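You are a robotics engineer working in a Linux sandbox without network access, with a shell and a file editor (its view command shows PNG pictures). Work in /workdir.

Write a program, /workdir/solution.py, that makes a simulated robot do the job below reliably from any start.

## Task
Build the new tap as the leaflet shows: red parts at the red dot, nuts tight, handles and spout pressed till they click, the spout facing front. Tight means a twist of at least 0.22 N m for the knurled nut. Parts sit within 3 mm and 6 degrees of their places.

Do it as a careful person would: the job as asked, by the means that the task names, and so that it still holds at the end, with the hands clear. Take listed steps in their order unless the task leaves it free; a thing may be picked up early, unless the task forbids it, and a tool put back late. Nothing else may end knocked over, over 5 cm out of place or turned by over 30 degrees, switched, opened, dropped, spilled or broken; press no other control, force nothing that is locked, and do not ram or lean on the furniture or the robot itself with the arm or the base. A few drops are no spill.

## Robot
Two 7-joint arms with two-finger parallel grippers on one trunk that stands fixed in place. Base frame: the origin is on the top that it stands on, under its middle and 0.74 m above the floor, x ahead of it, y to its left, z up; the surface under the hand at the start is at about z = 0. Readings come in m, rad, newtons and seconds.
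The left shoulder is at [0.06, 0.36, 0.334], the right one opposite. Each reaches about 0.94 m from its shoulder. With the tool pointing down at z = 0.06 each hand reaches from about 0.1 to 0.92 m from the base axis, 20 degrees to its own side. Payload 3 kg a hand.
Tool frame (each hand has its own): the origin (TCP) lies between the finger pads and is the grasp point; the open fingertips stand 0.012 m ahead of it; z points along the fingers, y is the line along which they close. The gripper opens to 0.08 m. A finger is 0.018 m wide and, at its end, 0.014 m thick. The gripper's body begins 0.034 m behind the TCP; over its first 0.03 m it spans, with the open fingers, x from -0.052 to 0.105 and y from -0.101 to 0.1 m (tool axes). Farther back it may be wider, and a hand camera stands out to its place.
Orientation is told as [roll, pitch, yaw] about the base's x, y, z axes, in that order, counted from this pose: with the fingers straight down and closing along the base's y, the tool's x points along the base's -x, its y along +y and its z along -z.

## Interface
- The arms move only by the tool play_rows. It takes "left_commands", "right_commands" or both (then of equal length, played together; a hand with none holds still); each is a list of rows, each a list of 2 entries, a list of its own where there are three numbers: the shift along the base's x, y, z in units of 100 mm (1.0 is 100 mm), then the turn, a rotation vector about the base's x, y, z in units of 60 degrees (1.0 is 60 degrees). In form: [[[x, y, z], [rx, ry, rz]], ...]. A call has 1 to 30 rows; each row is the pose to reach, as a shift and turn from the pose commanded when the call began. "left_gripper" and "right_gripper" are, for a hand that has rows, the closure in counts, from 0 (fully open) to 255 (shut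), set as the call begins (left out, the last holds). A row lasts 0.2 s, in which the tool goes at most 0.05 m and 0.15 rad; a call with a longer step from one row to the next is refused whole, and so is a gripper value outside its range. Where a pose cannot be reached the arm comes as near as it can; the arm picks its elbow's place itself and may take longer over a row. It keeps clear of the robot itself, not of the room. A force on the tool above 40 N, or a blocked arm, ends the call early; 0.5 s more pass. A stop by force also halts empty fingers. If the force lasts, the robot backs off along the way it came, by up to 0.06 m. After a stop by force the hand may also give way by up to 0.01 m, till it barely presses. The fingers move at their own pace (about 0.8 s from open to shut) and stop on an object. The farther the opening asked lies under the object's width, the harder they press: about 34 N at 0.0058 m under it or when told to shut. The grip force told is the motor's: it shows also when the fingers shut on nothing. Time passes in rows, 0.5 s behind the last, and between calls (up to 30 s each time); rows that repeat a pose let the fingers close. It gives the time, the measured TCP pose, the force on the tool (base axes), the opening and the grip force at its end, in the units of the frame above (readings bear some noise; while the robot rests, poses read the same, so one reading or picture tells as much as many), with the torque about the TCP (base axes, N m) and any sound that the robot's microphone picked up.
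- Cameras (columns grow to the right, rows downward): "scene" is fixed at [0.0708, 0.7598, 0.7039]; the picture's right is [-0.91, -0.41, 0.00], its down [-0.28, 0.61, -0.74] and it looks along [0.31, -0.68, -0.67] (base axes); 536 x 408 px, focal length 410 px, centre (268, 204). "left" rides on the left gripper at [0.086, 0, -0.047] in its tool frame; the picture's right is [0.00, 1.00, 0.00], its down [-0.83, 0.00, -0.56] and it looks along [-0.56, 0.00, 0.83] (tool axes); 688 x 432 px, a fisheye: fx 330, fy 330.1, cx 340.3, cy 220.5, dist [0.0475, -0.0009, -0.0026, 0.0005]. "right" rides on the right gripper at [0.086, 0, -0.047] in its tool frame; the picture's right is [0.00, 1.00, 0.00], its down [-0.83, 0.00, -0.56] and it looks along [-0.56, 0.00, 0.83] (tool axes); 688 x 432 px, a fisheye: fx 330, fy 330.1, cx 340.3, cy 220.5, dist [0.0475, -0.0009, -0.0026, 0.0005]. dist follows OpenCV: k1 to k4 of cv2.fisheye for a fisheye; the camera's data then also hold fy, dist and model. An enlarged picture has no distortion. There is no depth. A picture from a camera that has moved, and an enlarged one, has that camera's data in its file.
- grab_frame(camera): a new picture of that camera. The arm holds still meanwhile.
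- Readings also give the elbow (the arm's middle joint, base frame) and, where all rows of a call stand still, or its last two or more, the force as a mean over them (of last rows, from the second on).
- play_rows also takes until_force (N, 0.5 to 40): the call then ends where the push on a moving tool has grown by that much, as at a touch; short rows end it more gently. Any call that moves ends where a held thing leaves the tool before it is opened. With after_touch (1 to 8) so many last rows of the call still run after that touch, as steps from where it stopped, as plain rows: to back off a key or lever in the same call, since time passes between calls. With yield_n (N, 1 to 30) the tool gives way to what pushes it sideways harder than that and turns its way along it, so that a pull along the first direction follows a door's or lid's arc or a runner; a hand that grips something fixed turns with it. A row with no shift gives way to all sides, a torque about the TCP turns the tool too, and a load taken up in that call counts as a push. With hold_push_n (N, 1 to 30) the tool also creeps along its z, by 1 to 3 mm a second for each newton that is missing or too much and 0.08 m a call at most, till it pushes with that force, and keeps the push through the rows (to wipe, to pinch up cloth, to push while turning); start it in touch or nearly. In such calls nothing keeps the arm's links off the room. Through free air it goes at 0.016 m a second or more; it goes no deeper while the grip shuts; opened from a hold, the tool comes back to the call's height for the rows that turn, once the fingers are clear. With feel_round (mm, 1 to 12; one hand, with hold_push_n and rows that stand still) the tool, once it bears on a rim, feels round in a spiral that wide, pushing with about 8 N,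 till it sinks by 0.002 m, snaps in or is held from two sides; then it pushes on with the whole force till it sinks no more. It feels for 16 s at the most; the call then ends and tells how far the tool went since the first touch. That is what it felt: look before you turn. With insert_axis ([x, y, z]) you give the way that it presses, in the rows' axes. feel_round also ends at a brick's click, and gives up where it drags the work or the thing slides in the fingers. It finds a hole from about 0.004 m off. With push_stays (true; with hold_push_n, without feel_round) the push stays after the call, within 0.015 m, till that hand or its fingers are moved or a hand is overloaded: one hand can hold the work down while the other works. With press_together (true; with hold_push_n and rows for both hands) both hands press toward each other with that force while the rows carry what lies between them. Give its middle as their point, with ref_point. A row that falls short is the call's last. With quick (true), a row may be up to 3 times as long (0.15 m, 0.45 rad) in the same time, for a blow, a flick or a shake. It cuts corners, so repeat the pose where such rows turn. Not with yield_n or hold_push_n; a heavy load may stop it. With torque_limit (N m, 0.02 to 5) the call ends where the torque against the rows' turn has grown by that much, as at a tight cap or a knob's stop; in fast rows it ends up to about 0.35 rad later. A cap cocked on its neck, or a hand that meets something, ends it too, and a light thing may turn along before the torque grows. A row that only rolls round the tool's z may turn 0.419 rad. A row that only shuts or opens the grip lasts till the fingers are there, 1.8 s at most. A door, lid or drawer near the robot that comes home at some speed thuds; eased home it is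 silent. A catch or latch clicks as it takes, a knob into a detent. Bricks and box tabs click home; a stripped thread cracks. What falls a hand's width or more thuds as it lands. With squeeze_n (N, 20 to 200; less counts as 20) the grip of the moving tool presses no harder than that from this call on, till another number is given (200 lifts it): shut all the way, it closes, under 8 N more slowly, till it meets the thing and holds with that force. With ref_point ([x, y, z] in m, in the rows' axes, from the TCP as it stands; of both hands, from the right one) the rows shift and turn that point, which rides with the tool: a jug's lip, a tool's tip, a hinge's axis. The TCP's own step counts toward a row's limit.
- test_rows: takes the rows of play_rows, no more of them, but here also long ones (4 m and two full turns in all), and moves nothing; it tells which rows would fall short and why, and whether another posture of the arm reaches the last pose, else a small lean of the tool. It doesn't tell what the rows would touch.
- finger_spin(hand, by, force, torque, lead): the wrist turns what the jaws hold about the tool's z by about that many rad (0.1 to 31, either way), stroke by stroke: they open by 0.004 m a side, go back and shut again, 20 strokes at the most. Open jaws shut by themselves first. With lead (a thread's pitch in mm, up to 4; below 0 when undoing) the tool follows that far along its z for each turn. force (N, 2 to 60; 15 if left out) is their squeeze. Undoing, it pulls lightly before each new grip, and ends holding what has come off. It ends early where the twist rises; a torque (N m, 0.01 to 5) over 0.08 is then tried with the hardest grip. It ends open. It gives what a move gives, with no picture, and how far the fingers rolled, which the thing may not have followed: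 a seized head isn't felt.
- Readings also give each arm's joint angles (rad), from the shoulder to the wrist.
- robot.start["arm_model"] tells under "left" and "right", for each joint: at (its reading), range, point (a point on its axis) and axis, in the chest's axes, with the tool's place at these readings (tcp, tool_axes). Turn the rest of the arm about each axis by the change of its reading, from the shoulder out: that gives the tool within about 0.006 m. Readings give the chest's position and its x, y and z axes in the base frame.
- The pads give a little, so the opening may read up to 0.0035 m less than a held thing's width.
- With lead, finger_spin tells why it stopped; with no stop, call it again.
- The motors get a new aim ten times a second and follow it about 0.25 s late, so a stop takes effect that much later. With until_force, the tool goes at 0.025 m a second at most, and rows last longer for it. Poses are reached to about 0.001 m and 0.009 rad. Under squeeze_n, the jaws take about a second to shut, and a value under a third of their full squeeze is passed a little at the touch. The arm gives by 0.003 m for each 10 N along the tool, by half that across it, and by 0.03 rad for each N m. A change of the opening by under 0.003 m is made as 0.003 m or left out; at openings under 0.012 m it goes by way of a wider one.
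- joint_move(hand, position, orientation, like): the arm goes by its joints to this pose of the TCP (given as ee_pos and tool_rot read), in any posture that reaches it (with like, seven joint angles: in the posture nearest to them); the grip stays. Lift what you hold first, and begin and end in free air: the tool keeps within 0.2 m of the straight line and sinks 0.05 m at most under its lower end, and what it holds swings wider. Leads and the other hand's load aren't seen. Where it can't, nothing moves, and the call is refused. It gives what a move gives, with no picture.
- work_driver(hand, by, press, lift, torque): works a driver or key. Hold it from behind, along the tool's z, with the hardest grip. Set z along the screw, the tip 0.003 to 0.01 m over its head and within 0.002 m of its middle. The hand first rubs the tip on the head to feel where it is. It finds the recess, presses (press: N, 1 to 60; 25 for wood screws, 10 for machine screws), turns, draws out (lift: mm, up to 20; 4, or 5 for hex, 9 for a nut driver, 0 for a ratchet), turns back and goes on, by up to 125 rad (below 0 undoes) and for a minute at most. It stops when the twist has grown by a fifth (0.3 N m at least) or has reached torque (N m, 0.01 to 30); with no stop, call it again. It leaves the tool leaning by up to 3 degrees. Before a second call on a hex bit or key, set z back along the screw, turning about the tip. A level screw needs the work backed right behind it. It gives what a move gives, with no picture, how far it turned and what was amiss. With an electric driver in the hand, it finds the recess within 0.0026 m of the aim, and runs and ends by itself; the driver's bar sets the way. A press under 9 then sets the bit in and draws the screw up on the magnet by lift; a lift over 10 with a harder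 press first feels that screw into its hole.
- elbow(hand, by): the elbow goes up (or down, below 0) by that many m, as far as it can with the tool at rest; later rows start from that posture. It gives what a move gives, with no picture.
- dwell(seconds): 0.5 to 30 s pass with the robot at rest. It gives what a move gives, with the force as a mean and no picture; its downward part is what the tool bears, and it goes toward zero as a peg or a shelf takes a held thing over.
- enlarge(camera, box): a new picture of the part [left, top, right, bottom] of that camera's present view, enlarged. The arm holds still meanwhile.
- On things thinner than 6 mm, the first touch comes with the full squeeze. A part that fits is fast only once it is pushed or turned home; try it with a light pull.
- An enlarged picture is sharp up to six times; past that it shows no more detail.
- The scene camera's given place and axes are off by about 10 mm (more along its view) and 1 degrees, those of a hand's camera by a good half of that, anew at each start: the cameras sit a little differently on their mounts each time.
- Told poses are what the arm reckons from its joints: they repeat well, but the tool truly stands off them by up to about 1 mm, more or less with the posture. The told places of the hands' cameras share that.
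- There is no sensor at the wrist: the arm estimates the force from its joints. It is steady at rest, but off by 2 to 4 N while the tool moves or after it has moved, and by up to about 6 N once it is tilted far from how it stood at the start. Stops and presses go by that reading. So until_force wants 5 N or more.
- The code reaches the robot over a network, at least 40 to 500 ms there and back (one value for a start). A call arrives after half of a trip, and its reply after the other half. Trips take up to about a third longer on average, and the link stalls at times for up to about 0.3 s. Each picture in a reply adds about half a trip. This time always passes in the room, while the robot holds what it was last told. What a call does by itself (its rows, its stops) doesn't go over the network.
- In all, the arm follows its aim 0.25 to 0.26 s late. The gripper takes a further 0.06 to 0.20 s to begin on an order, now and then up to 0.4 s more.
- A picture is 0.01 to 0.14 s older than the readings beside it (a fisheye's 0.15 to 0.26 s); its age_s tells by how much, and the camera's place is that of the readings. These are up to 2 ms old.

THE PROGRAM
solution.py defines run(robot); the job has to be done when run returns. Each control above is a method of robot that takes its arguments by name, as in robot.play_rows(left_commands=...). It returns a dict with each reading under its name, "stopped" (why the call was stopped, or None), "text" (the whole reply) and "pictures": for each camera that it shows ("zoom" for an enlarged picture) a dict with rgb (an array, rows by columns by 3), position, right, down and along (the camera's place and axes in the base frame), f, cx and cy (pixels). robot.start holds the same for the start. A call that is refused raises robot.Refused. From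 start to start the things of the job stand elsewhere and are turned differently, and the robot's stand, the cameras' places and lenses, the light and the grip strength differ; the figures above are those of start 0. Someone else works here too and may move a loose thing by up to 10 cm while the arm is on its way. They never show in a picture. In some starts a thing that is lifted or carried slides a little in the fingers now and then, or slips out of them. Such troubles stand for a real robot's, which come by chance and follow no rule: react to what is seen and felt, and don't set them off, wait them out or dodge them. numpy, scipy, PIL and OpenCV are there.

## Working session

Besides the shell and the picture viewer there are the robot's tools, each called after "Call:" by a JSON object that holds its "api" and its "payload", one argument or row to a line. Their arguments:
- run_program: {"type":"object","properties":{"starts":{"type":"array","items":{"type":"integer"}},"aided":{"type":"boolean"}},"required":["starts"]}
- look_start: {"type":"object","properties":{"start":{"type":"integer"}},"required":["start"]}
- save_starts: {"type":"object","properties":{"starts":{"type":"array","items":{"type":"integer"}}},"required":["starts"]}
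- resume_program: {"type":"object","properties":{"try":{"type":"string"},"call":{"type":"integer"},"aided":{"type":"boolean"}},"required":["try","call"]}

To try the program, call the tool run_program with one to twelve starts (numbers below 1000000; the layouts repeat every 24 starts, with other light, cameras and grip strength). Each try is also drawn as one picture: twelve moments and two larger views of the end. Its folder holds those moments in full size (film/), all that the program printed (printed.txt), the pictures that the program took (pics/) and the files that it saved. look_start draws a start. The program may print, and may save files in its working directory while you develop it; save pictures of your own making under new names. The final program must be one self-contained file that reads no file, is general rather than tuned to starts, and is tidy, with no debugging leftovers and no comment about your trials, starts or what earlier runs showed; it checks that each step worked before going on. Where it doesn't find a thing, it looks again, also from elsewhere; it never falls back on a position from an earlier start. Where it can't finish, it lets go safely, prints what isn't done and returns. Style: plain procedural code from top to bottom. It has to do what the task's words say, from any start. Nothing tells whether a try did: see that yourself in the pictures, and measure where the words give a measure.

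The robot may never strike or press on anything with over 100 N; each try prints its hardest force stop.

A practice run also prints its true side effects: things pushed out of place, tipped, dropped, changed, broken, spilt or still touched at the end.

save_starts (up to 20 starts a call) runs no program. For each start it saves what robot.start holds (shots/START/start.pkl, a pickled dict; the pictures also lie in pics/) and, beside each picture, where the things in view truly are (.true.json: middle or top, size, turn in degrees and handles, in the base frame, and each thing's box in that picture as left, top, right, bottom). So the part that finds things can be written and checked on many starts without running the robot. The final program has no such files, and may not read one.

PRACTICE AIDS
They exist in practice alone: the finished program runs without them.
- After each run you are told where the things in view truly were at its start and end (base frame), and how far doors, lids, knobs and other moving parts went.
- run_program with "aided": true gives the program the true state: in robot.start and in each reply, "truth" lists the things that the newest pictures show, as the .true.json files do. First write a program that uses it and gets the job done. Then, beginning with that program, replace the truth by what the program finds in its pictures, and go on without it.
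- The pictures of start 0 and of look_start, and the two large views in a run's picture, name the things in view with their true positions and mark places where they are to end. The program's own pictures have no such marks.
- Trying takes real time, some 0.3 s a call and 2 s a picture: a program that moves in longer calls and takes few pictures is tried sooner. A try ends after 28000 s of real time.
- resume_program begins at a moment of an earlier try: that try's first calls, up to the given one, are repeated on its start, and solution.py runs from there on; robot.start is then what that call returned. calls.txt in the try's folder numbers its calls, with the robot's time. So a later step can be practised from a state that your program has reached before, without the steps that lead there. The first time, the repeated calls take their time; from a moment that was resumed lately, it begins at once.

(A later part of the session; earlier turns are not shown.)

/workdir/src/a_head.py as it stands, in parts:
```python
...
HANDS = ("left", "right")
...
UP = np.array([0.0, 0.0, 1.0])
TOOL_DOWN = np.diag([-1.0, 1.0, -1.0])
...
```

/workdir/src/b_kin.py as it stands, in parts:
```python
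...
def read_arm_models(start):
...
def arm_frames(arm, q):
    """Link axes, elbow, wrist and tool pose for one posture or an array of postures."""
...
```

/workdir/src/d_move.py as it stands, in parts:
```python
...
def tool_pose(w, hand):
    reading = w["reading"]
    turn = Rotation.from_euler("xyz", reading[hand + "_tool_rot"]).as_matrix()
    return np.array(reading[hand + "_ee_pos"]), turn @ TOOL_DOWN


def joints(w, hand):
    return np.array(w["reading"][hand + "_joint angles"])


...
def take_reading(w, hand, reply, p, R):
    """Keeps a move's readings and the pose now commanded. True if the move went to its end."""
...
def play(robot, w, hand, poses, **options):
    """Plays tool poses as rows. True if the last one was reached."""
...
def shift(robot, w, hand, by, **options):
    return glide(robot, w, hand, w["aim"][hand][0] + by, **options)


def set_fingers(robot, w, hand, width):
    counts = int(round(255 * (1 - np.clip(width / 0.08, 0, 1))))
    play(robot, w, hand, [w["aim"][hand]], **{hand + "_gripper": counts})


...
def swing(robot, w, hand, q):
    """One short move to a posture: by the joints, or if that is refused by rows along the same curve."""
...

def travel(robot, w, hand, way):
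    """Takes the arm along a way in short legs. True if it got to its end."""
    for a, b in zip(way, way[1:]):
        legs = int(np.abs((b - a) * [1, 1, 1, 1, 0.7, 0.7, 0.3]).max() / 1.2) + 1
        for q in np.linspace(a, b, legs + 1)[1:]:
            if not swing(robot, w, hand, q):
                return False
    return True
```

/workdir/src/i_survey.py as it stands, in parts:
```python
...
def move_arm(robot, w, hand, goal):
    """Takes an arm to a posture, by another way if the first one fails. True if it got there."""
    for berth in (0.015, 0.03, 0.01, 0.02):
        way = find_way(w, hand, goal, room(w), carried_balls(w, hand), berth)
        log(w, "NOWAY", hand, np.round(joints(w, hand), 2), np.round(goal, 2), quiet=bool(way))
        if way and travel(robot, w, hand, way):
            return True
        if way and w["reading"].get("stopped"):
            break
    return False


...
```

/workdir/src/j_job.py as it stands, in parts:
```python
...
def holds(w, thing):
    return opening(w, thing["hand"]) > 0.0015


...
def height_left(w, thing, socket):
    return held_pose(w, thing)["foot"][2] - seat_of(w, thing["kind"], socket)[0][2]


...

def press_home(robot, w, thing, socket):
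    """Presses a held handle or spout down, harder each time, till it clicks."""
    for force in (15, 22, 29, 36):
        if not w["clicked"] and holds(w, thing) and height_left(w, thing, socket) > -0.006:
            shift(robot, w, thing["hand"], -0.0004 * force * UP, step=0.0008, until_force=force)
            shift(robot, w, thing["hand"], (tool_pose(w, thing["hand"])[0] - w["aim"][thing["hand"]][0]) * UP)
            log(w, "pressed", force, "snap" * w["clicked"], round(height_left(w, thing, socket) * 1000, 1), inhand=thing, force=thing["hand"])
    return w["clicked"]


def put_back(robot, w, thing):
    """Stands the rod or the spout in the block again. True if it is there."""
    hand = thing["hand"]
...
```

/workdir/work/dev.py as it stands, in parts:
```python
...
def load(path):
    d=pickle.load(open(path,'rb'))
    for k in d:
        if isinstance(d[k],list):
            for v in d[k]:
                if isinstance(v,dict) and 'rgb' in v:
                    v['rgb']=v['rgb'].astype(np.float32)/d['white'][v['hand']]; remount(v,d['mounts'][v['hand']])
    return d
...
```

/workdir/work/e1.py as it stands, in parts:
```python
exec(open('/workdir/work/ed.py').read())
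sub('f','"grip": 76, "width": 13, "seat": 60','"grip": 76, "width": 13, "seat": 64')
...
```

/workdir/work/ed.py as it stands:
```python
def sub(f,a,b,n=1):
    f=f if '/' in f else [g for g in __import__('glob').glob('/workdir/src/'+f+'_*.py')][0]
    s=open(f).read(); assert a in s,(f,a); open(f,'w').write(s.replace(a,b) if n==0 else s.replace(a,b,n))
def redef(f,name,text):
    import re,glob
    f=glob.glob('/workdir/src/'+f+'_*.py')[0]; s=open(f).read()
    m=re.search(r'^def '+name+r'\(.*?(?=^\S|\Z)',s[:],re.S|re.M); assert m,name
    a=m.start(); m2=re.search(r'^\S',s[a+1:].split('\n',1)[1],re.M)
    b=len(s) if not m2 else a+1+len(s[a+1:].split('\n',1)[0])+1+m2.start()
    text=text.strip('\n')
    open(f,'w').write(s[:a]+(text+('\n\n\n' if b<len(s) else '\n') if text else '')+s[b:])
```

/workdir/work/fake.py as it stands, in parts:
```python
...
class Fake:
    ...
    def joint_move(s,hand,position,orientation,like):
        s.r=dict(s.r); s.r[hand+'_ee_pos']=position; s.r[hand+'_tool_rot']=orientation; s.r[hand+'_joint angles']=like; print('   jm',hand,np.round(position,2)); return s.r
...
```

```bash
cd /workdir && cat src/b_kin.py src/c_room.py
```

```text
# ---------------------------------------------------------------------------------------------
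# Geometry and kinematics
# ---------------------------------------------------------------------------------------------

def unit(v):
    return v / (np.linalg.norm(v, axis=-1, keepdims=True) + 1e-12)


def about(axis, angle):
    """Rotation matrices about the x (0), y (1) or z (2) axis, for one angle or an array."""
    angle = np.asarray(angle, float)
    i, j = (axis + 1) % 3, (axis + 2) % 3
    m = np.zeros(angle.shape + (3, 3))
    m[..., axis, axis] = 1.0
    m[..., i, i] = m[..., j, j] = np.cos(angle)
    m[..., j, i] = np.sin(angle)
    m[..., i, j] = -np.sin(angle)
    return m


def tool_rotation(yaw, lean=0.0):
    """Fingers down, leant about the line along which they close, then turned about the vertical."""
    return about(2, yaw) @ about(1, lean) @ TOOL_DOWN


def turn_onto(a, b):
    """The smallest rotation that takes the direction a to the direction b."""
    axis = np.cross(a, b)
    return Rotation.from_rotvec(unit(axis) * np.arctan2(np.linalg.norm(axis), a @ b)).as_matrix()


def wrap(angle):
    return (angle + np.pi) % (2 * np.pi) - np.pi


def heading(v):
    return np.arctan2(v[1], v[0])


def at_height(point, z):
    return np.array([point[0], point[1], z])


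def read_arm_models(start):
    arms = {}
    for hand in HANDS:
        model = start["arm_model"][hand]
        mirror = np.sign(model["axis"][0][2])
        arms[hand] = {"shoulder": np.array(model["point"][0]) + start["chest position"],
                      "signs": np.array([mirror, 1, mirror, 1, mirror, 1, mirror]),
                      "range": np.array(model["range"])}
    return arms


def arm_frames(arm, q):
    """Link axes, elbow, wrist and tool pose for one posture or an array of postures."""
    q = np.asarray(q) * arm["signs"]
    shoulder = about(2, q[..., 0]) @ about(1, q[..., 1])
    upper = shoulder @ about(2, q[..., 2])
    fore = upper @ about(1, q[..., 3])
    flange = fore @ about(2, q[..., 4]) @ about(1, q[..., 5])
    elbow = arm["shoulder"] + upper @ [0.0825, 0.0, 0.316]
    wrist = elbow + fore @ [-0.0825, 0.0, 0.384]
    return {"shoulder": shoulder, "upper": upper, "fore": fore, "flange": flange, "elbow": elbow,
            "wrist": wrist, "p": wrist + flange @ [-0.088, 0.0, 0.207], "R": flange @ about(2, q[..., 6])}


def arm_postures(arm, p, R):
    """Postures that reach the tool pose, the last joint stepped through its range."""
    last = np.arange(*arm["range"][6], 0.025) * arm["signs"][6]
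    flange = R @ about(2, -last)
    back = arm["shoulder"] - (p - flange @ [-0.088, 0.0, 0.207])
    upper, fore = np.hypot(0.0825, 0.316), np.hypot(0.0825, 0.384)
    with np.errstate(invalid="ignore"):
        bend = np.arccos(((back ** 2).sum(1) - upper ** 2 - fore ** 2) / (2 * upper * fore))
        bend += np.arctan2(0.0825, 0.316) + np.arctan2(0.0825, 0.384)
        in_fore = -(about(1, -bend) @ [0.0825, 0.0, 0.316]) - [-0.0825, 0.0, 0.384]
        in_flange = np.einsum("nji,nj->ni", flange, back)
        spread = np.arccos(in_fore[:, 2] / np.hypot(in_flange[:, 0], in_flange[:, 2]))
    found = []
    for side in (1, -1):
        q6 = (side * spread - np.arctan2(in_flange[:, 0], in_flange[:, 2]) + 1.5) % (2 * np.pi) - 1.5
        turned = np.einsum("nij,nj->ni", about(1, q6), in_flange)
        q5 = wrap(np.arctan2(0.0, in_fore[:, 0]) - np.arctan2(turned[:, 1], turned[:, 0]))
        m = flange @ about(1, -q6) @ about(2, -q5) @ about(1, -bend)
        for flip in (1, -1):
            found.append(np.stack([np.arctan2(flip * m[:, 1, 2], flip * m[:, 0, 2]),
                                   flip * np.arccos(np.clip(m[:, 2, 2], -1, 1)),
                                   np.arctan2(flip * m[:, 2, 1], -flip * m[:, 2, 0]),
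                                   bend, q5, q6, last], 1))
    q = np.concatenate(found) * arm["signs"]
    return q[joint_room(arm, q) > 0.02]


def joint_room(arm, q):
    return np.minimum(q - arm["range"][:, 0], arm["range"][:, 1] - q).min(-1)


def awkwardness(arm, q):
    """Low for an upright elbow and joints that are far from their ends."""
    room = np.minimum(q - arm["range"][:, 0], arm["range"][:, 1] - q)
    cramped = (np.clip(1 - room / [0.4, 0.4, 0.4, 0.2, 0.4, 0.3, 0.4], 0, 1) ** 2).sum(-1)
    stretched = np.clip(1.1 - q[..., 3], 0, 1)
    return 0.3 * q[..., 2] ** 2 + 0.3 * q[..., 4] ** 2 + 2 * cramped + 2 * stretched


def follow(arm, q, p, R, steps=4):
    """Postures along the straight way to a nearby tool pose, or None where it is out of reach."""
    begin = arm_frames(arm, q)
    turn = Rotation.from_matrix(R @ begin["R"].T).as_rotvec()
    way = []
    for share in np.arange(1, steps + 1) / steps:
        options = arm_postures(arm, begin["p"] + share * (p - begin["p"]),
                               Rotation.from_rotvec(share * turn).as_matrix() @ begin["R"])
        if len(options) == 0:
            return None
        change = np.linalg.norm(options - q, axis=1)
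        if change.min() > 0.9:
            return None
        q = options[change.argmin()]
        way.append(q)
    return np.array(way)


# ---------------------------------------------------------------------------------------------
# Clearance: the robot is a set of balls (x, y, z, radius), the room a set of solids
# ---------------------------------------------------------------------------------------------

def solid(centre, half, radius=0.0, axes=np.eye(3)):
    """A box whose outline is widened by a radius: with no length and width, a cylinder."""
    return np.concatenate([centre, half, [radius], np.ravel(axes)])


def post(point, radius, low, high):
    return solid(at_height(point, (low + high) / 2), [0, 0, (high - low) / 2], radius)


def clearance(balls, solids):
    """Least gap between the balls (..., n, 4) and the solids."""
    least = np.full(balls.shape[:-2], 1.0)
    for s in solids:
        out = np.abs((balls[..., :3] - s[:3]) @ s[7:].reshape(3, 3)) - s[3:6]
        side = np.hypot(np.maximum(out[..., 0], 0), np.maximum(out[..., 1], 0))
        side += np.minimum(np.maximum(out[..., 0], out[..., 1]), 0) - s[6]
        gap = np.hypot(np.maximum(side, 0), np.maximum(out[..., 2], 0))
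        gap += np.minimum(np.maximum(side, out[..., 2]), 0)
        least = np.minimum(least, (gap - balls[..., 3]).min(-1))
    return least


def ball_gap(a, b):
    apart = np.linalg.norm(a[..., :, None, :3] - b[..., None, :, :3], axis=-1)
    return (apart - a[..., :, None, 3] - b[..., None, :, 3]).min((-1, -2))


def sight_lines(points, eyes):
    """Rows of points, as balls of no size, along the straight lines from points to eyes."""
    lines = points[..., None, :] + (eyes - points)[..., None, :] * np.linspace(0.02, 1, 40)[:, None]
    return np.concatenate([lines, 0 * lines[..., :1]], -1)


def ball_grid(xs, ys, zs, radius):
    return [(x, y, z, radius) for x in xs for y in ys for z in zs]


def hand_balls(opening):
    """Fingers, gripper body and camera in the tool frame."""
    sides = np.array([-1.0, 1.0])
    pad = opening / 2
    return np.array(
        ball_grid(0.0065 * sides, np.outer(sides, [pad + 0.003, pad + 0.011]).ravel(), [0.0095, 0.0], 0.0035)
        + ball_grid(0.003 * sides, sides * (pad + 0.011), [-0.011], 0.008)
        + ball_grid([0.0], sides * (pad + 0.015), [-0.026], 0.013)
        + ball_grid(0.009 * sides, np.linspace(-0.09, 0.09, 11), [-0.047], 0.013)
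        + ball_grid([0.0], np.linspace(-0.075, 0.075, 5), [-0.082], 0.032)
        + ball_grid([-0.04], 0.005 * sides, [-0.056, -0.072], 0.015)
        + ball_grid([0.055, 0.078, 0.097], [0.0], [-0.06, -0.076], 0.018))


def placed(balls, p, R):
    """Balls of a frame that stands at p, R; both may be arrays of poses."""
    centres = np.asarray(p)[..., None, :] + balls[:, :3] @ np.swapaxes(R, -1, -2)
    return np.concatenate([centres, np.broadcast_to(balls[:, 3:], centres.shape[:-1] + (1,))], -1)


def arm_balls(arm, q):
    """Balls of the upper arm, of the elbow with the forearm, and of the wrist."""
    f = arm_frames(arm, q)
    upper = placed(np.array(ball_grid([0], [0], [0.1, 0.17, 0.24], 0.06)), arm["shoulder"], f["upper"])
    fore = placed(np.array(ball_grid([0], [-0.06, 0.06], [0], 0.06)
                           + ball_grid([-0.0825], [0], [0.08, 0.15, 0.22, 0.29], 0.06)), f["elbow"], f["fore"])
    joint = placed(np.array(ball_grid([0], [-0.055, 0.055], [0], 0.055)), f["wrist"], f["flange"])
    flange = placed(np.array(ball_grid([0], [0], [-0.135, -0.175, -0.215, -0.255], 0.046)
                             + ball_grid([0], [-0.06, 0.06], [-0.13], 0.03)), f["p"], f["R"])
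    return upper, fore, np.concatenate([joint, flange], -2)


def pedestal(arm):
    x, y, z = arm["shoulder"]
    return [solid([x - 0.041, y, 0.02], [0.093, 0.075, 0.02], 0.012), post([x, y], 0.07, 0.0, 0.15),
            post([x, y], 0.06, 0.15, z), post([x, y], 0.1, z - 0.06, z + 0.06)]


def mast():
    return [post([0.0, 0.0], 0.05, 0.0, 0.085), solid([-0.03, 0.0, 0.098], [0.1, 0.025, 0.014]),
            solid([-0.05, 0.0, 0.5], [0.0, 0.0, 0.42], 0.028, about(1, -0.1))]


def posture_gap(w, hand, q, solids, tool):
    """Least gap in these postures to the room, and to the robot less the berth that it keeps."""
    arm, other = w["arms"][hand], w["arms"][OTHER[hand]]
    f = arm_frames(arm, q)
    upper, fore, wrist = arm_balls(arm, q)
    links = np.concatenate([upper, fore, wrist], -2)
    front = np.concatenate([wrist, placed(tool, f["p"], f["R"])], -2)
    idle = np.concatenate(arm_balls(other, PARKED))
    return np.min([clearance(links, solids + pedestal(other) + mast()) - 0.012, clearance(front, solids),
                   clearance(front, pedestal(other) + pedestal(arm)[:3]) - w["berth"],
                   clearance(front, pedestal(arm)[3:] + mast()) - 0.012,
                   ball_gap(front, upper) - 0.005, ball_gap(links, idle) - 0.02], 0)


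def best_posture(w, hand, p, R, solids, tool, gap, spin=0.0):
    """The most comfortable posture for a tool pose, and its cost. The tool can then spin either way."""
    arm = w["arms"][hand]
    options = arm_postures(arm, p, R)
    options = options[np.abs(options[:, 6, None] - arm["range"][6]).min(1) > spin]
    cost = awkwardness(arm, options) + 0.03 * ((options - joints(w, hand)) ** 2).sum(1)
    order = np.argsort(cost)
    for batch in (order[:1], order[1:60:3]):
        if len(batch):
            clear = batch[posture_gap(w, hand, options[batch], solids, tool) > gap]
            if len(clear):
                return options[clear[0]], cost[clear[0]]
    return None, np.inf
```

```bash
cd /workdir && grep -h "passed its limit" runs/02[2-9]*/log.txt | sed -E 's/.*(heard: [a-z]+).*row ([0-9]+).*limit at ([0-9]+) N.*/\1 row \2 \3N/' | cut -c1-100 | tr '\n' ';'; echo; grep -c "PLAN spout" runs/02[239]*/log.txt | wc -l; grep -H -A12 "PLAN spout" runs/02[239]*/log.txt | grep -E "PLAN|snap" | cut -c6-150 | sed -E 's/log.txt.//; s/ +/ /g' | cut -c1-130; sed -n 66,72p runs/029_start49/log.txt | cut -c1-150; awk '$0 ~ /59[0-9]\.|6[0-3][0-9]\./' runs/029_start49/calls.txt | cut -c1-200 | head -30
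```

```text
heard: snap row 11 52N;heard: snap row 12 53N;heard: snap row 11 46N;278 !! right [0.279 0.061 0.101] stops so far: 1, the hardest at 49 N stopped in row 2 (right hand):;281 !! right [0.281 0.069 0.119] stops so far: 2, the hardest at 63 N stopped (right hand): the forc;850 !! right [0.276 0.06  0.112] the right tool went since the first touch: [-0.006, -0.0018, 0.0] s;1396 !! right [0.277 0.06  0.111] the right tool went since the first touch: [-0.0013, -0.0012, -0.0;623 !! right [ 0.232 -0.154  0.136] stops so far: 1, the hardest at 42 N stopped in row 4 (right han;heard: snap row 12 70N;
14
022_start2/677 PLAN spout spout ('left', 0.2, None, 0.0)
022_start2/710 pressed 23 snap -1.8 hand:err[-1.2 0.8 -0.2] yaw-184.0/175.6 F[0.3, -3.3, -1.1]
022_start5/671 PLAN spout spout ('left', 0.8, None, -0.2)
022_start5/705 pressed 23 snap -2.4 hand:err[-1.2 -0.4 0.4] yaw-185.0/173.6 F[1.2, 1.1, -4.8]
023_start11/660 PLAN spout spout ('left', 0.2, None, 0.0)
023_start11/692 !! left [0.266 0.045 0.186] head pan, tilt: [0.026, 1.066] heard: snap stops so far: 1, the hardest at 52 N stoppe
023_start11/693 pressed 23 snap -0.8 hand:err[-0.3 -2.3 0.6] yaw-175.0/-175.2 F[0.0, 5.3, -0.5]
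023_start13/706 PLAN spout spout ('left', 0.9, None, -0.2)
023_start13/733 PLAN spout spout ('left', 0.9, None, -0.2)
023_start13/767 !! left [ 0.315 -0.057 0.187] heard: snap stops so far: 1, the hardest at 53 N stopped in row 12 (left hand): the 
023_start13/768 pressed 23 snap 0.1 hand:err[-1.8 1.9 -0. ] yaw-175.0/-174.8 F[0.6, -1.6, -4.1]
023_start3/657 PLAN spout spout ('left', 0.2, None, 0.0)
023_start3/689 !! left [ 0.279 -0.014 0.187] heard: snap stops so far: 1, the hardest at 46 N stopped in row 11 (left hand): the f
023_start3/690 pressed 23 snap -0.4 hand:err[-0.2 1.5 0.4] yaw-177.0/-177.8 F[-1.0, 1.0, -5.3]
023_start4/573 PLAN spout spout ('left', 0.5, None, 0.0)
029_start48/598 PLAN spout spout ('left', 0.8, None, None, -0.2)
029_start48/628 pressed 22 snap -0.3 hand:err[-0.5 -0. 0.1] yaw-181.0/178.8 F[2.1, -2.3, -3.6]
029_start49/750 PLAN spout spout ('right', 1.3, None, None, 0.0)
029_start49/797 !! right [ 0.316 -0.132 0.187] heard: snap stops so far: 2, the hardest at 70 N stopped in row 12 (right hand): th
029_start49/798 pressed 22 snap -0.3 hand:err[-1.4 0.2 0.1] yaw-175.0/-175.9 F[1.9, 1.9, -2.8]
029_start54/679 PLAN spout spout ('right', 1.6, None, None, -0.2)
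029_start55/583 PLAN spout spout ('left', 0.3, None, None, 0.0)
029_start55/619 pressed 29 snap -0.5 hand:err[-2.1 0. 0.6] yaw-184.0/175.2 F[2.9, -2.3, 0.3]
029_start56/657 PLAN spout spout ('left', 0.2, None, None, 0.0)
029_start56/694 pressed 22 snap -0.9 hand:err[ 0.4 -0.6 0.9] yaw-185.0/174.3 F[-1.9, 2.5, 2.2]
029_start57/642 PLAN spout spout ('left', 0.4, None, None, 0.0)
029_start57/677 pressed 29 snap -0.1 hand:err[-1.2 -0.2 -0. ] yaw-174.0/-174.7 F[5.0, -4.9, 0.6]
560 over [-0.2  0.2  0. ] hand:err[-0.8 -1.   0.1] #22
562 aligned hand:err[-0.9 -1.1 -0.1]
568 lowered -0.1 hand:err[-0.6 -0.9  0.1]
570 FITTED shroud 0.46 0 err[-0.3 -1.   0. ] #23
570 PLAN handle red ('right', 3.7, None, None, 0.2)
589 close 0.41 err[-0.6 -0.5  0.5] #24
596 gripped 0.0424 36.3 hand:err[0.2 0.  0.5]
267 591.0 s play_rows
268 593.7 s play_rows
269 595.7 s play_rows
270 597.4 s play_rows
271 600.2 s joint_move
272 607.5 s play_rows
273 614.4 s play_rows
274 621.6 s play_rows
275 623.3 s play_rows
276 625.9 s joint_move
277 628.0 s joint_move
278 631.5 s play_rows
279 634.1 s play_rows
280 635.4 s play_rows
281 636.9 s play_rows
282 639.7 s joint_move
```

```bash
cd /workdir && tail -14 runs/029_start49/calls.txt; sed -n 1,75p src/f_shapes.py; grep -A12 "PLAN spout" runs/029_start54/log.txt | cut -c1-200
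```

```text
358 782.6 s joint_move
359 783.0 s enlarge
360 787.0 s play_rows
361 790.3 s play_rows
362 792.8 s play_rows
363 793.9 s play_rows
364 797.3 s play_rows
365 798.4 s play_rows
366 799.7 s play_rows
367 801.4 s play_rows
368 802.9 s play_rows
369 803.3 s enlarge
370 806.7 s joint_move
371 809.5 s joint_move


# ---------------------------------------------------------------------------------------------
# The things of the job: their measures, and the room as solids
# ---------------------------------------------------------------------------------------------

# Parts, in mm from the foot; of the spout, its riser. profile: (height, radius) of the outline.
# marks: circles that show as edges. paint: circles of a known colour. rests: tilts, in degrees, at
# which it can rest on the table. grips, waist: heights at which the pads take it when it stands
# upright, and otherwise. seat: height of its foot on the tap. entry: height it has to pass over.
SHAPES = {
    "valve": {"profile": [(0, 8.8), (21, 8.8), (21, 12.5), (24, 12.5), (24, 6.5), (34, 6.5), (34, 7),
                          (41.5, 7), (41.5, 4), (60, 4)],
              "marks": [(6, 8.8), (34, 7), (41.5, 4)],
              "paint": [(3, 8.8, "own"), (37, 7, "own"), (41.5, 5.7, "own"), (11, 8.8, "brass"),
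                        (24, 10, "brass"), (29, 6.5, "brass"), (52, 4, "brass")],
              "rests": [0, 79, 101], "grips": [39], "waist": 39, "width": 13.5, "seat": 64, "entry": 86},
    "nut": {"profile": [(0, 18), (14, 18), (15, 17)],
            "marks": [(15, 7.7), (0, 13.5)],
            "paint": [(15, 10, "brass"), (15, 15, "brass"), (7, 18, "brass"), (0, 16, "brass")],
            "rests": [0, 90, 180], "grips": [16, 21], "waist": 7.5, "width": 35, "seat": 82.5, "entry": 124},
    "shroud": {"profile": [(0, 23.4), (2, 23.4), (31, 21.2), (35, 19), (36, 17)],
               "marks": [(36, 7.8), (0, 21.5)],
               "paint": [(36, 11, "plain"), (36, 15, "plain")],
               "rests": [0, 90, 180], "grips": [30], "waist": 20, "width": 43.7, "seat": 64, "entry": 124},
    "handle": {"profile": [(0, 16), (4.5, 21), (23, 21.5), (26.3, 19.5), (30.2, 16), (30.2, 9), (31, 9)],
               "marks": [(31, 9), (12, 21.2), (0, 5.7)],
               "paint": [(30.2, 13, "own"), (28, 18, "own"), (18, 21.4, "own"), (31, 4, "plain"), (0, 11, "plain")],
               "rests": [0, 90, 180], "grips": [22], "waist": 17, "width": 42, "seat": 109, "entry": 124},
    "rod": {"profile": [(0, 2), (64.5, 2), (64.5, 7), (77.5, 7), (80, 4.5)],
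            "marks": [], "paint": [],
            "rests": [86], "grips": [74], "waist": 72, "width": 13, "seat": 64, "entry": 88},
    "spout": {"profile": [(0, 8.8), (22, 8.8), (22, 14), (28, 14), (34, 9), (104, 9)],
              "marks": [(7.5, 8.8), (15, 8.8)], "paint": [(3, 8.8, "brass"), (11, 8.8, "brass"), (19, 8.8, "brass")],
              "rests": [91.5], "grips": [123], "waist": 98, "width": 17.7, "seat": 64, "entry": 88},
}
PARTS = [("valve", "red"), ("valve", "blue"), ("nut", None), ("nut", None), ("shroud", None), ("shroud", None),
         ("handle", "red"), ("handle", "blue"), ("rod", None), ("spout", None)]
CLICKING = ("handle", "spout")
# Places on the tap body, as (behind the dots, toward the red dot) from between the dots.
SOCKETS = {"red": (0.042, 0.0508), "blue": (0.042, -0.0508), "rod": (0.062, 0.0), "spout": (0.036, 0.0)}
BLOCK_HALF = np.array([0.085, 0.035, 0.014])
ROD_HOLE, SPOUT_HOLE, HOLE_FLOOR = -0.05, 0.035, 0.006
ARCH_RADIUS, ARCH_BEGIN, TUBE_RADIUS = 0.0415, 0.104, 0.0085
LEAFLET_WIDTH, LEAFLET_SLOPE, LEAFLET_FACE = 0.42, 1.05, 0.306


def measure(thing, name):
    return SHAPES[thing["kind"]][name] / 1000


def profile(thing):
    return np.array(SHAPES[thing["kind"]]["profile"]) / 1000


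def middle(thing):
    if thing["kind"] == "spout":
        return thing["foot"] + thing["axes"] @ [0.04, 0, 0.08]
    height = BLOCK_HALF[2] if thing["kind"] == "block" else profile(thing)[-1, 0] / 2
    return thing["foot"] + thing["axes"][:, 2] * height


def sole(thing):
    """Height of a part's lowest point."""
    heights, radii = profile(thing).T
    return thing["foot"][2] + (heights * thing["axes"][2, 2] - radii * np.hypot(*thing["axes"][:2, 2])).min()


def is_lying(thing):
    return abs(thing["axes"][2, 2]) < 0.7


def resting(thing, spot, tilt, turns):
    """The part at a tilt with its middle over a spot and its sole on it, turned every way given."""
    rolls = (np.pi / 2, -np.pi / 2) if thing["kind"] == "spout" else (0.0,)
679 PLAN spout spout ('right', 1.6, None, None, -0.2)
684 block 0.6 err[-0.8  0.6  0. ] yaw-94.0/-93.5 #38
684 close 0.42 err[-1. -0. -0.] tilt4/4.0 yaw-94.0/-92.7 #39
689 gripped 0.0178 32.3 hand:err[ 0.5 -0.1 -0. ] tilt4/4.0 yaw-93.0/-92.7
693 drawn 0.66 err[-0.6 -0.6  0. ] yaw-94.0/-93.8 hand:err[ 0.2 -0.3 -0.6] yaw-94.0/-92.8 #40
694 lifted 0.0178 hand:err[ 0.4 -0.2 -0.2] yaw-93.0/-92.8
703 over [0. 0. 0.] hand:err[ 1.  -0.6 -0.3] tilt1/0.1 yaw-180.0/-179.2 #41
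706 aligned hand:err[ 1.1 -0.3 -0.2] tilt1/0.0 yaw-180.0/-179.2
708 lowered 21.4 hand:err[ 0.3 -0.4 -0.5] tilt1/0.1 yaw-180.0/-179.1
727 felt 0.5 hand:err[ 0.3 -1.9  1.2] tilt1/0.4 yaw-177.0/-178.4
728 lowered -0.8 hand:err[-0.2 -1.7  0.5] yaw-178.0/-178.9
732 FITTED spout 0.4 0 err[-1.1 -0.2 -0. ] yaw-178.0/-179.1 #42
```

```bash
cd /workdir && cat > solution.py <<'E'
import numpy as np
def show(tag, r):
    print(tag, r["right_ee_pos"], r["right_ft_force"], r["right_grip_width"], r["right_gripper_force"], [l[:110] for l in r["text"].split("\n") if l.startswith(("heard","stop"))])
def run(robot):
    show("0", robot.start)
    r = robot.play_rows(right_commands=[[[0,0,0],[0,0,0]]]*3, right_gripper=255, squeeze_n=20)
    show("sq", r)
    r = robot.play_rows(right_commands=[[[0,0,-0.008*i],[0,0,0]] for i in range(1,14)], until_force=24)
    show("press", r)
E
```

```text
(no output)
```

Call:
{"api": "resume_program", "payload": {
  "try": "029_start49",
  "call": 363,
  "aided": true
}}

```text
start 49: the program ran to its end; ended at 798 s after 2 calls; force stops 1, the hardest at 45 N; side effects: newtap spout is still touched; picture: runs/030_start49/film.png
truly, at the start (base frame, m): red valve middle [0.204, -0.167, 0.03], turned 123.0 degrees; chrome shroud middle [0.349, 0.265, 0.018], turned -109.0 degrees; blue valve middle [0.16, 0.164, 0.03], turned -172.0 degrees; chrome shroud middle [0.493, 0.089, 0.018], turned 95.0 degrees; lift rod middle [0.445, -0.319, 0.046], turned -111.0 degrees; knurled nut middle [0.267, 0.035, 0.008], turned -89.0 degrees; red tap handle middle [0.294, -0.43, 0.016], turned -77.0 degrees; knurled nut middle [0.196, 0.232, 0.008], turned 42.0 degrees; blue tap handle middle [0.28, -0.334, 0.016], turned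 118.0 degrees; curved spout middle [0.397, -0.439, 0.083], turned -21.0 degrees; leaflet middle [0.665, -0.235, 0.133], turned -84.0 degrees; parts block middle [0.426, -0.364, 0.014], turned -111.0 degrees
truly, at the end (base frame, m): red valve middle [0.322, -0.08, 0.094], turned -162.0 degrees; chrome shroud middle [0.329, -0.182, 0.082], turned 161.0 degrees; chrome shroud middle [0.322, -0.08, 0.082], turned 35.0 degrees; lift rod middle [0.344, -0.131, 0.104], turned -142.0 degrees; knurled nut middle [0.322, -0.08, 0.086], turned 1.0 degrees; red tap handle middle [0.322, -0.08, 0.125], turned 144.0 degrees; knurled nut middle [0.329, -0.182, 0.086], turned 157.0 degrees; blue tap handle middle [0.329, -0.181, 0.124], turned 27.0 degrees; curved spout middle [0.279, -0.134, 0.145], turned -85.0 degrees; parts block middle [0.426, -0.364, 0.014], turned -111.0 degrees; leaflet middle [0.665, -0.235, 0.133], turned -84.0 degrees
0 [0.3154, -0.1298, 0.1936] [4.1, 2.8, -4.7] 0.0179 35.9 ['stops so far: 1, the hardest at 45 N']
sq [0.3153, -0.1299, 0.194] [4.1, 1.9, -5.2] 0.0179 21.4 ['stops so far: 1, the hardest at 45 N']
press [0.3161, -0.1296, 0.1877] [3.0, -1.1, 8.5] 0.0179 21.4 ['stops so far: 1, the hardest at 45 N']
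```

```bash
cd /workdir && sed -i 's/range(1,14)/range(1,25)/' solution.py
```

```text
(no output)
```

Call:
{"api": "resume_program", "payload": {
  "try": "029_start49",
  "call": 363,
  "aided": true
}}

```text
start 49: the program ran to its end; ended at 799 s after 2 calls; force stops 0; side effects: newtap spout is still touched; picture: runs/031_start49/film.png
truly, at the start (base frame, m): red valve middle [0.204, -0.167, 0.03], turned 123.0 degrees; chrome shroud middle [0.349, 0.265, 0.018], turned -109.0 degrees; blue valve middle [0.16, 0.164, 0.03], turned -172.0 degrees; chrome shroud middle [0.493, 0.089, 0.018], turned 95.0 degrees; lift rod middle [0.445, -0.319, 0.046], turned -111.0 degrees; knurled nut middle [0.267, 0.035, 0.008], turned -89.0 degrees; red tap handle middle [0.294, -0.43, 0.016], turned -77.0 degrees; knurled nut middle [0.196, 0.232, 0.008], turned 42.0 degrees; blue tap handle middle [0.28, -0.334, 0.016], turned 118.0 degrees; curved spout middle [0.397, -0.439, 0.083], turned -21.0 degrees; leaflet middle [0.665, -0.235, 0.133], turned -84.0 degrees; parts block middle [0.426, -0.364, 0.014], turned -111.0 degrees
truly, at the end (base frame, m): chrome shroud middle [0.329, -0.182, 0.082], turned 161.0 degrees; chrome shroud middle [0.322, -0.08, 0.082], turned 35.0 degrees; lift rod middle [0.344, -0.131, 0.104], turned -142.0 degrees; red tap handle middle [0.322, -0.08, 0.125], turned 144.0 degrees; blue tap handle middle [0.329, -0.181, 0.124], turned 27.0 degrees; curved spout middle [0.279, -0.135, 0.144], turned -85.0 degrees; parts block middle [0.426, -0.364, 0.014], turned -111.0 degrees; leaflet middle [0.665, -0.235, 0.133], turned -84.0 degrees
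0 [0.3154, -0.1298, 0.1936] [4.1, 2.8, -4.7] 0.0179 35.9 ['stops so far: 1, the hardest at 45 N']
sq [0.3153, -0.1299, 0.194] [4.1, 1.9, -5.2] 0.0179 21.4 ['stops so far: 1, the hardest at 45 N']
press [0.3164, -0.1316, 0.186] [3.4, -8.2, -2.2] 0.0179 21.6 ['heard: snap', 'stops so far: 1, the hardest at 45 N', 'stopped in row 19 (right hand): the force on the tool changed by as much as was asked; the commanded pose now ']
```

```bash
cd /workdir && sed -i 's/squeeze_n=20/squeeze_n=200/' solution.py; cat runs/031_start49/printed.txt | tail -3 | cut -c1-300
```

```text
0 [0.3154, -0.1298, 0.1936] [4.1, 2.8, -4.7] 0.0179 35.9 ['stops so far: 1, the hardest at 45 N']
sq [0.3153, -0.1299, 0.194] [4.1, 1.9, -5.2] 0.0179 21.4 ['stops so far: 1, the hardest at 45 N']
press [0.3164, -0.1316, 0.186] [3.4, -8.2, -2.2] 0.0179 21.6 ['heard: snap', 'stops so far: 1, the hardest at 45 N', 'stopped in row 19 (right hand): the force on the tool changed by as much as was asked; the commanded pose now ']
```

Call:
{"api": "resume_program", "payload": {
  "try": "029_start49",
  "call": 363,
  "aided": true
}}

```text
start 49: the program ran to its end; ended at 799 s after 2 calls; force stops 1, the hardest at 57 N; side effects: newtap spout is still touched; picture: runs/032_start49/film.png
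truly, at the start (base frame, m): red valve middle [0.204, -0.167, 0.03], turned 123.0 degrees; chrome shroud middle [0.349, 0.265, 0.018], turned -109.0 degrees; blue valve middle [0.16, 0.164, 0.03], turned -172.0 degrees; chrome shroud middle [0.493, 0.089, 0.018], turned 95.0 degrees; lift rod middle [0.445, -0.319, 0.046], turned -111.0 degrees; knurled nut middle [0.267, 0.035, 0.008], turned -89.0 degrees; red tap handle middle [0.294, -0.43, 0.016], turned -77.0 degrees; knurled nut middle [0.196, 0.232, 0.008], turned 42.0 degrees; blue tap handle middle [0.28, -0.334, 0.016], turned 118.0 degrees; curved spout middle [0.397, -0.439, 0.083], turned -21.0 degrees; leaflet middle [0.665, -0.235, 0.133], turned -84.0 degrees; parts block middle [0.426, -0.364, 0.014], turned -111.0 degrees
truly, at the end (base frame, m): chrome shroud middle [0.329, -0.182, 0.082], turned 161.0 degrees; chrome shroud middle [0.322, -0.08, 0.082], turned 35.0 degrees; lift rod middle [0.344, -0.131, 0.104], turned -142.0 degrees; red tap handle middle [0.322, -0.08, 0.125], turned 144.0 degrees; blue tap handle middle [0.329, -0.181, 0.124], turned 27.0 degrees; curved spout middle [0.279, -0.135, 0.144], turned -85.0 degrees; parts block middle [0.426, -0.364, 0.014], turned -111.0 degrees; leaflet middle [0.665, -0.235, 0.133], turned -84.0 degrees
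0 [0.3154, -0.1298, 0.1936] [4.1, 2.8, -4.7] 0.0179 35.9 ['stops so far: 1, the hardest at 45 N']
sq [0.3153, -0.1298, 0.1935] [4.2, 3.0, -4.8] 0.0179 35.8 ['stops so far: 1, the hardest at 45 N']
press [0.3163, -0.1317, 0.1866] [6.9, -4.1, -4.1] 0.0179 36.2 ['heard: snap', 'stops so far: 2, the hardest at 57 N', 'stopped in row 19 (right hand): the force on the tool passed its limit at 57 N (the readings are from after th']
```

```bash
cd /workdir && cat src/[a-y]_*.py > solution.py && cat >> solution.py <<'E'

def log(*a, **k): pass
def run(robot):
    import pickle
    np.set_printoptions(precision=3, suppress=True, linewidth=250)
    w = {"reading": robot.start, "berth": 0.02, "clicked": False}
    try:
        w["arms"] = read_arm_models(robot.start)
    except Exception as e:
        w["arms"] = pickle.load(open("/workdir/runs/029_start49/data.pkl","rb"))["w"]["arms"]
    w["aim"] = {hand: tool_pose(w, hand) for hand in HANDS}
    hand = "right"
    for q in ([1.49,-0.07,-0.96,2.77,0.47,1.16,-0.48],[1.08,-0.29,-0.22,2.58,-0.19,1.02,-0.4]):
        q = np.array(q)
        print("at", joints(w, hand), tool_pose(w, hand)[0])
        f = arm_frames(w["arms"][hand], np.linspace(joints(w, hand), q, 61)[1:])
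        poses = list(zip(f["p"], f["R"]))
        print(f["p"][::12].ravel(), f["p"][-1])
        angles = Rotation.from_matrix(f["R"][-1] @ TOOL_DOWN).as_euler("xyz")
        try:
            reply = robot.joint_move(hand=hand, position=f["p"][-1].tolist(), orientation=angles.tolist(), like=q.tolist())
            take_reading(w, hand, reply, *poses[-1])
        except robot.Refused as e:
            print("refused", e)
            print(play(robot, w, hand, poses[:30]) and play(robot, w, hand, poses[30:]))
    print("at", joints(w, hand), tool_pose(w, hand)[0])
E
```

```text
(no output)
```

Call:
{"api": "resume_program", "payload": {
  "try": "029_start49",
  "call": 271,
  "aided": true
}}

```text
start 49: the program ran to its end; ended at 623 s after 6 calls; force stops 1, the hardest at 42 N; side effects: newtap handle hot is still touched; newtap valve cold is still touched; picture: runs/033_start49/film.png
truly, at the start (base frame, m): red valve middle [0.204, -0.167, 0.03], turned 123.0 degrees; chrome shroud middle [0.349, 0.265, 0.018], turned -109.0 degrees; blue valve middle [0.16, 0.164, 0.03], turned -172.0 degrees; chrome shroud middle [0.493, 0.089, 0.018], turned 95.0 degrees; lift rod middle [0.445, -0.319, 0.046], turned -111.0 degrees; knurled nut middle [0.267, 0.035, 0.008], turned -89.0 degrees; red tap handle middle [0.294, -0.43, 0.016], turned -77.0 degrees; knurled nut middle [0.196, 0.232, 0.008], turned 42.0 degrees; blue tap handle middle [0.28, -0.334, 0.016], turned 118.0 degrees; curved spout middle [0.397, -0.439, 0.083], turned -21.0 degrees; leaflet middle [0.665, -0.235, 0.133], turned -84.0 degrees; parts block middle [0.426, -0.364, 0.014], turned -111.0 degrees
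truly, at the end (base frame, m): red valve middle [0.322, -0.08, 0.094], turned -162.0 degrees; chrome shroud middle [0.329, -0.182, 0.082], turned 161.0 degrees; blue valve middle [0.329, -0.181, 0.094], turned 143.0 degrees; chrome shroud middle [0.322, -0.08, 0.082], turned 35.0 degrees; lift rod middle [0.445, -0.319, 0.046], turned -111.0 degrees; knurled nut middle [0.322, -0.08, 0.086], turned 1.0 degrees; red tap handle middle [0.23, -0.155, 0.129], turned 1.0 degrees; knurled nut middle [0.329, -0.182, 0.086], turned 157.0 degrees; blue tap handle middle [0.28, -0.334, 0.016], turned 118.0 degrees; curved spout middle [0.397, -0.439, 0.083], turned -21.0 degrees; parts block middle [0.426, -0.364, 0.014], turned -111.0 degrees; leaflet middle [0.665, -0.235, 0.133], turned -84.0 degrees
at [ 1.874  0.188 -1.672  2.962  1.159  1.34  -0.578] [ 0.219 -0.196  0.119]
[ 0.218 -0.196  0.119  0.206 -0.193  0.117  0.2   -0.19   0.118  0.202 -0.185  0.121  0.211 -0.178  0.126] [ 0.224 -0.169  0.134]
refused it found no way there; nothing moved
True
at [ 2.217  0.302 -1.628  2.73   0.742  1.358 -0.723] [ 0.225 -0.17   0.133]
[ 0.224 -0.17   0.132  0.218 -0.171  0.123  0.228 -0.157  0.129  0.253 -0.132  0.151  0.289 -0.103  0.193] [ 0.323 -0.079  0.249]
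refused it found no way there; nothing moved
False
at [ 2.323  0.305 -1.585  2.667  0.565  1.293 -0.731] [ 0.233 -0.155  0.134]
```

```bash
cd /workdir && python3 - <<'E'
exec(open('work/ed.py').read())
redef('d','travel','''
def travel(robot, w, hand, way):
    """Takes the arm along a way in short legs, as long as it keeps to it. True if it got to its end."""
    for a, b in zip(way, way[1:]):
        stations = np.linspace(a, b, int(np.abs((b - a) * [1, 1, 1, 1, 0.7, 0.7, 0.3]).max() / 1.2) + 2)
        for here, there in zip(stations, stations[1:]):
            if np.abs(joints(w, hand) - here).max() > 0.3 or not swing(robot, w, hand, there):
                log(w, "OFFWAY", hand, np.round(joints(w, hand) - here, 2))
                return False
    return True
''')
sub('i','(0.015, 0.03, 0.01, 0.02)','(0.022, 0.015, 0.03, 0.01, 0.02, 0.015, 0.01)')
sub('d','''play(robot, w, hand, [w["aim"][hand]], **{hand + "_gripper": counts})''','''play(robot, w, hand, [w["aim"][hand]], squeeze_n=FULL_SQUEEZE, **{hand + "_gripper": counts})''')
redef('j','press_home','''
def press_home(robot, w, thing, socket):
    """Presses a held handle or spout down, harder each time, till it clicks. A light grip softens the spout's jolt."""
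    hand = thing["hand"]
    for force in (15, 22, 29, 36):
        if not w["clicked"] and holds(w, thing) and height_left(w, thing, socket) > -0.006:
            squeeze = max(force - 2, 20) if thing["kind"] == "spout" else FULL_SQUEEZE
            shift(robot, w, hand, -0.0004 * force * UP, step=0.0008, until_force=force, squeeze_n=squeeze)
            shift(robot, w, hand, (tool_pose(w, hand)[0] - w["aim"][hand][0]) * UP)
            log(w, "pressed", force, "snap" * w["clicked"], round(height_left(w, thing, socket) * 1000, 1), w["reading"][hand + "_gripper_force"], inhand=thing, force=thing["hand"])
    return w["clicked"]
''')
E
cat src/a_head.py src/e_view.py; grep -h calibrated runs/029*/log.txt runs/02[23]*/log.txt | awk '{printf "%s %s %s; ", $3,$4,$NF}'
```

```text
"""Builds the tap of the leaflet: valves, nuts, shrouds, handles, lift rod, spout.

All lengths are in metres and all angles in radians. The dict `w` holds what is known of the
world: the last readings, the camera mounts, the tap body, the loose things and the progress.
"""
import heapq

import cv2
import numpy as np
from scipy.optimize import least_squares
from scipy.spatial.transform import Rotation

HANDS = ("left", "right")
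OTHER = {"left": "right", "right": "left"}
UP = np.array([0.0, 0.0, 1.0])
TOOL_DOWN = np.diag([-1.0, 1.0, -1.0])
BERTHS = (0.031, 0.024, 0.016)
PARKED = np.array([0.0, -0.41, 0.0, 1.32, 0.0, 2.23, 0.0])


# ---------------------------------------------------------------------------------------------
# Pictures and the calibration of the hand cameras on the two dots
# ---------------------------------------------------------------------------------------------

CAMERA_PLACE = np.array([0.086, 0.0, -0.047])
CAMERA_AXES = np.array([[0.0, -0.827, -0.5622], [1.0, 0.0, 0.0], [0.0, -0.5622, 0.827]])
STAND_TOP = 0.05
DOT_RADIUS = 0.008
DOT_SPACING = 0.1016


def photograph(robot, w, hand, point, reach):
    """An enlarged picture that shows at least `reach` around a point."""
    p, R = tool_pose(w, hand)
    lens = w["lenses"][hand]
    ray = (R @ CAMERA_AXES).T @ (point - p - R @ CAMERA_PLACE)
    middle = [lens["cx"], lens["cy"]] + lens["f"] * unit(ray[:2]) * np.arccos(unit(ray)[2])
    half = np.clip(lens["f"] * np.arctan(reach / np.linalg.norm(ray)), 40, 200)
    middle = np.clip(middle, half, np.array(lens["rgb"].shape[1::-1]) - half)
    box = np.concatenate([middle - half, middle + half]).astype(int).tolist()
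    picture = robot.enlarge(camera=hand, box=box)["pictures"]["zoom"]
    rgb = picture["rgb"].astype(np.float32)
    white = w["white"].setdefault(hand, table_tint(rgb))
    view = {"hand": hand, "rgb": rgb / white, "tool": (p, R), "opening": opening(w, hand),
            "lens": np.array([[picture["f"], 0, picture["cx"]], [0, picture["f"], picture["cy"]], [0, 0, 1]]),
            "told": (np.array(picture["position"]), np.array([picture[k] for k in ("right", "down", "along")]).T)}
    return remount(view, w["mounts"][hand])


def table_tint(rgb):
    """The colour of the grey table, which fills most of a picture from above, at a brightness of 100."""
    return np.median((rgb / (rgb.mean(2, keepdims=True) + 1))[::4, ::4], (0, 1)) * np.median(rgb) / 100


def remount(view, mount):
    """Sets the camera's true place and axes from the told ones and the mount's error."""
    eye, axes = view["told"]
    view["eye"], view["axes"] = eye + axes @ mount[:3], axes @ Rotation.from_rotvec(mount[3:]).as_matrix()
    return view


def project(view, points):
    ahead = (points - view["eye"]) @ view["axes"] @ view["lens"].T
    return ahead[..., :2] / np.maximum(ahead[..., 2:], 1e-3)


def top_view(view, image, corner, z, shape, pixel):
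    """The image as it falls on a level plane: columns run along x and rows along y from a corner."""
    plane = np.array([[pixel, 0, 0], [0, pixel, 0], at_height(corner, z) - view["eye"]]).T
    return cv2.warpPerspective(image, view["lens"] @ view["axes"].T @ plane, shape,
                               flags=cv2.INTER_LINEAR | cv2.WARP_INVERSE_MAP)


def ramp(value, low, high):
    return np.clip((value - low) / (high - low), 0, 1)


def colour_map(rgb, colour):
    """How much each pixel has of a colour, from 0 to 1."""
    r, g, b = np.moveaxis(rgb / (rgb.sum(-1, keepdims=True) + 15), -1, 0)
    if colour == "red":
        return ramp(r - g - 1.5 * np.maximum(g - b, 0), 0.03, 0.17)
    if colour == "blue":
        return ramp(b - r, 0.04, 0.16)
    return ramp(g - b, 0.035, 0.09)


def dots_near(view, colour, centre, reach, pixel):
    """Whole dots of a colour on the stand's top, within reach of a point."""
    corner, size = centre[:2] - reach, int(2 * reach / pixel)
    flat = top_view(view, view["rgb"], corner, STAND_TOP, (size, size), pixel)
    tone = flat[..., 0] - 2 * flat[..., 1] if colour == "red" else flat[..., 2] - flat[..., 0]
    count, labels, stats, middles = cv2.connectedComponentsWithStats((colour_map(flat, colour) > 0.5).astype(np.uint8))
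    angles = np.arange(48) * np.pi / 24
    circle = np.stack([np.cos(angles), np.sin(angles)], 1)
    radii = np.linspace(0.7, 1.3, 25) * DOT_RADIUS / pixel
    found = []
    for i in range(1, count):
        if 0.7 < stats[i, 4] / (np.pi * (DOT_RADIUS / pixel) ** 2) < 1.3:
            spokes = sample(tone, middles[i] + circle[:, None] * radii[:, None])
            inside, outside = spokes[:, :3].mean(), spokes[:, -3:].mean(1, keepdims=True)
            rim = radii[0] + ((spokes - outside) / (inside - outside + 1e-6)).mean(1) * (radii[-1] - radii[0])
            offset = 2 * (circle * rim[:, None]).mean(0)
            wood = sample(colour_map(flat, "brass"), middles[i] + circle * radii[-1]).mean()
            if np.std(rim - circle @ offset) * pixel < 0.0004 and wood > 0.3:
                found.append(at_height(corner + (middles[i] + offset) * pixel, STAND_TOP))
    return found


def sample(image, pixels):
    """Image values at an array of (column, row); 0 outside."""
    flat = pixels.reshape(-1, 1, 2).astype(np.float32)
    values = [cv2.remap(image, flat[i:i + 30000], None, cv2.INTER_LINEAR) for i in range(0, len(flat), 30000)]
    return np.concatenate(values).reshape(pixels.shape[:-1] + image.shape[2:])


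def find_dots(views):
    """The red and the blue dot, from the first picture that shows such a pair."""
    for view in views:
        reds, blues = (dots_near(view, c, view["eye"], 0.4, 0.0007) for c in ("red", "blue"))
        for red in reds:
            for blue in blues:
                if abs(np.linalg.norm(red - blue) - DOT_SPACING) < 0.007:
                    return np.array([red, blue])
    return None


def sight_dots(view, dots):
    """(view, which dot, pixel) for each dot that the picture shows whole."""
    return [(view, i, project(view, found)) for i, colour in enumerate(("red", "blue"))
            for found in dots_near(view, colour, dots[i], 0.04, 0.0002)[:1]]


def calibrate(sightings, dots):
    """Fits a camera's mount and the dots to the sightings. Gives mount, dots and the misfit."""
    def misfit(x):
        places = [at_height(x[6:8], STAND_TOP), at_height(x[8:10], STAND_TOP)]
        errors = [(project(remount(view, x[:6]), places[i]) - pixel)
                  * np.linalg.norm(places[i] - view["eye"]) / view["lens"][0, 0] for view, i, pixel in sightings]
        return np.concatenate(errors + [x[:3] * 0.03, x[3:6] * 0.01]) * 1000

    fit = least_squares(misfit, np.concatenate([np.zeros(6), dots[:, :2].ravel()]), loss="soft_l1", f_scale=0.5)
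    x = fit.x
    return x[:6], np.array([at_height(x[6:8], STAND_TOP), at_height(x[8:], STAND_TOP)]), np.std(fit.fun) / 1000
left 18 0.67; right 14 0.2; left 14 0.1; right 18 0.12; left 13 0.59; right 18 0.49; left 17 0.37; right 16 0.26; left 17 0.27; right 16 0.27; left 17 0.91; right 17 0.3; left 16 0.24; right 17 0.21; left 17 0.22; right 17 0.13; left 16 0.23; right 17 0.33; left 18 0.29; right 13 0.24; left 17 0.41; right 16 0.39; left 16 0.31; right 17 0.19; left 16 0.18; right 17 0.17; left 16 0.25; right 17 0.69; 
```

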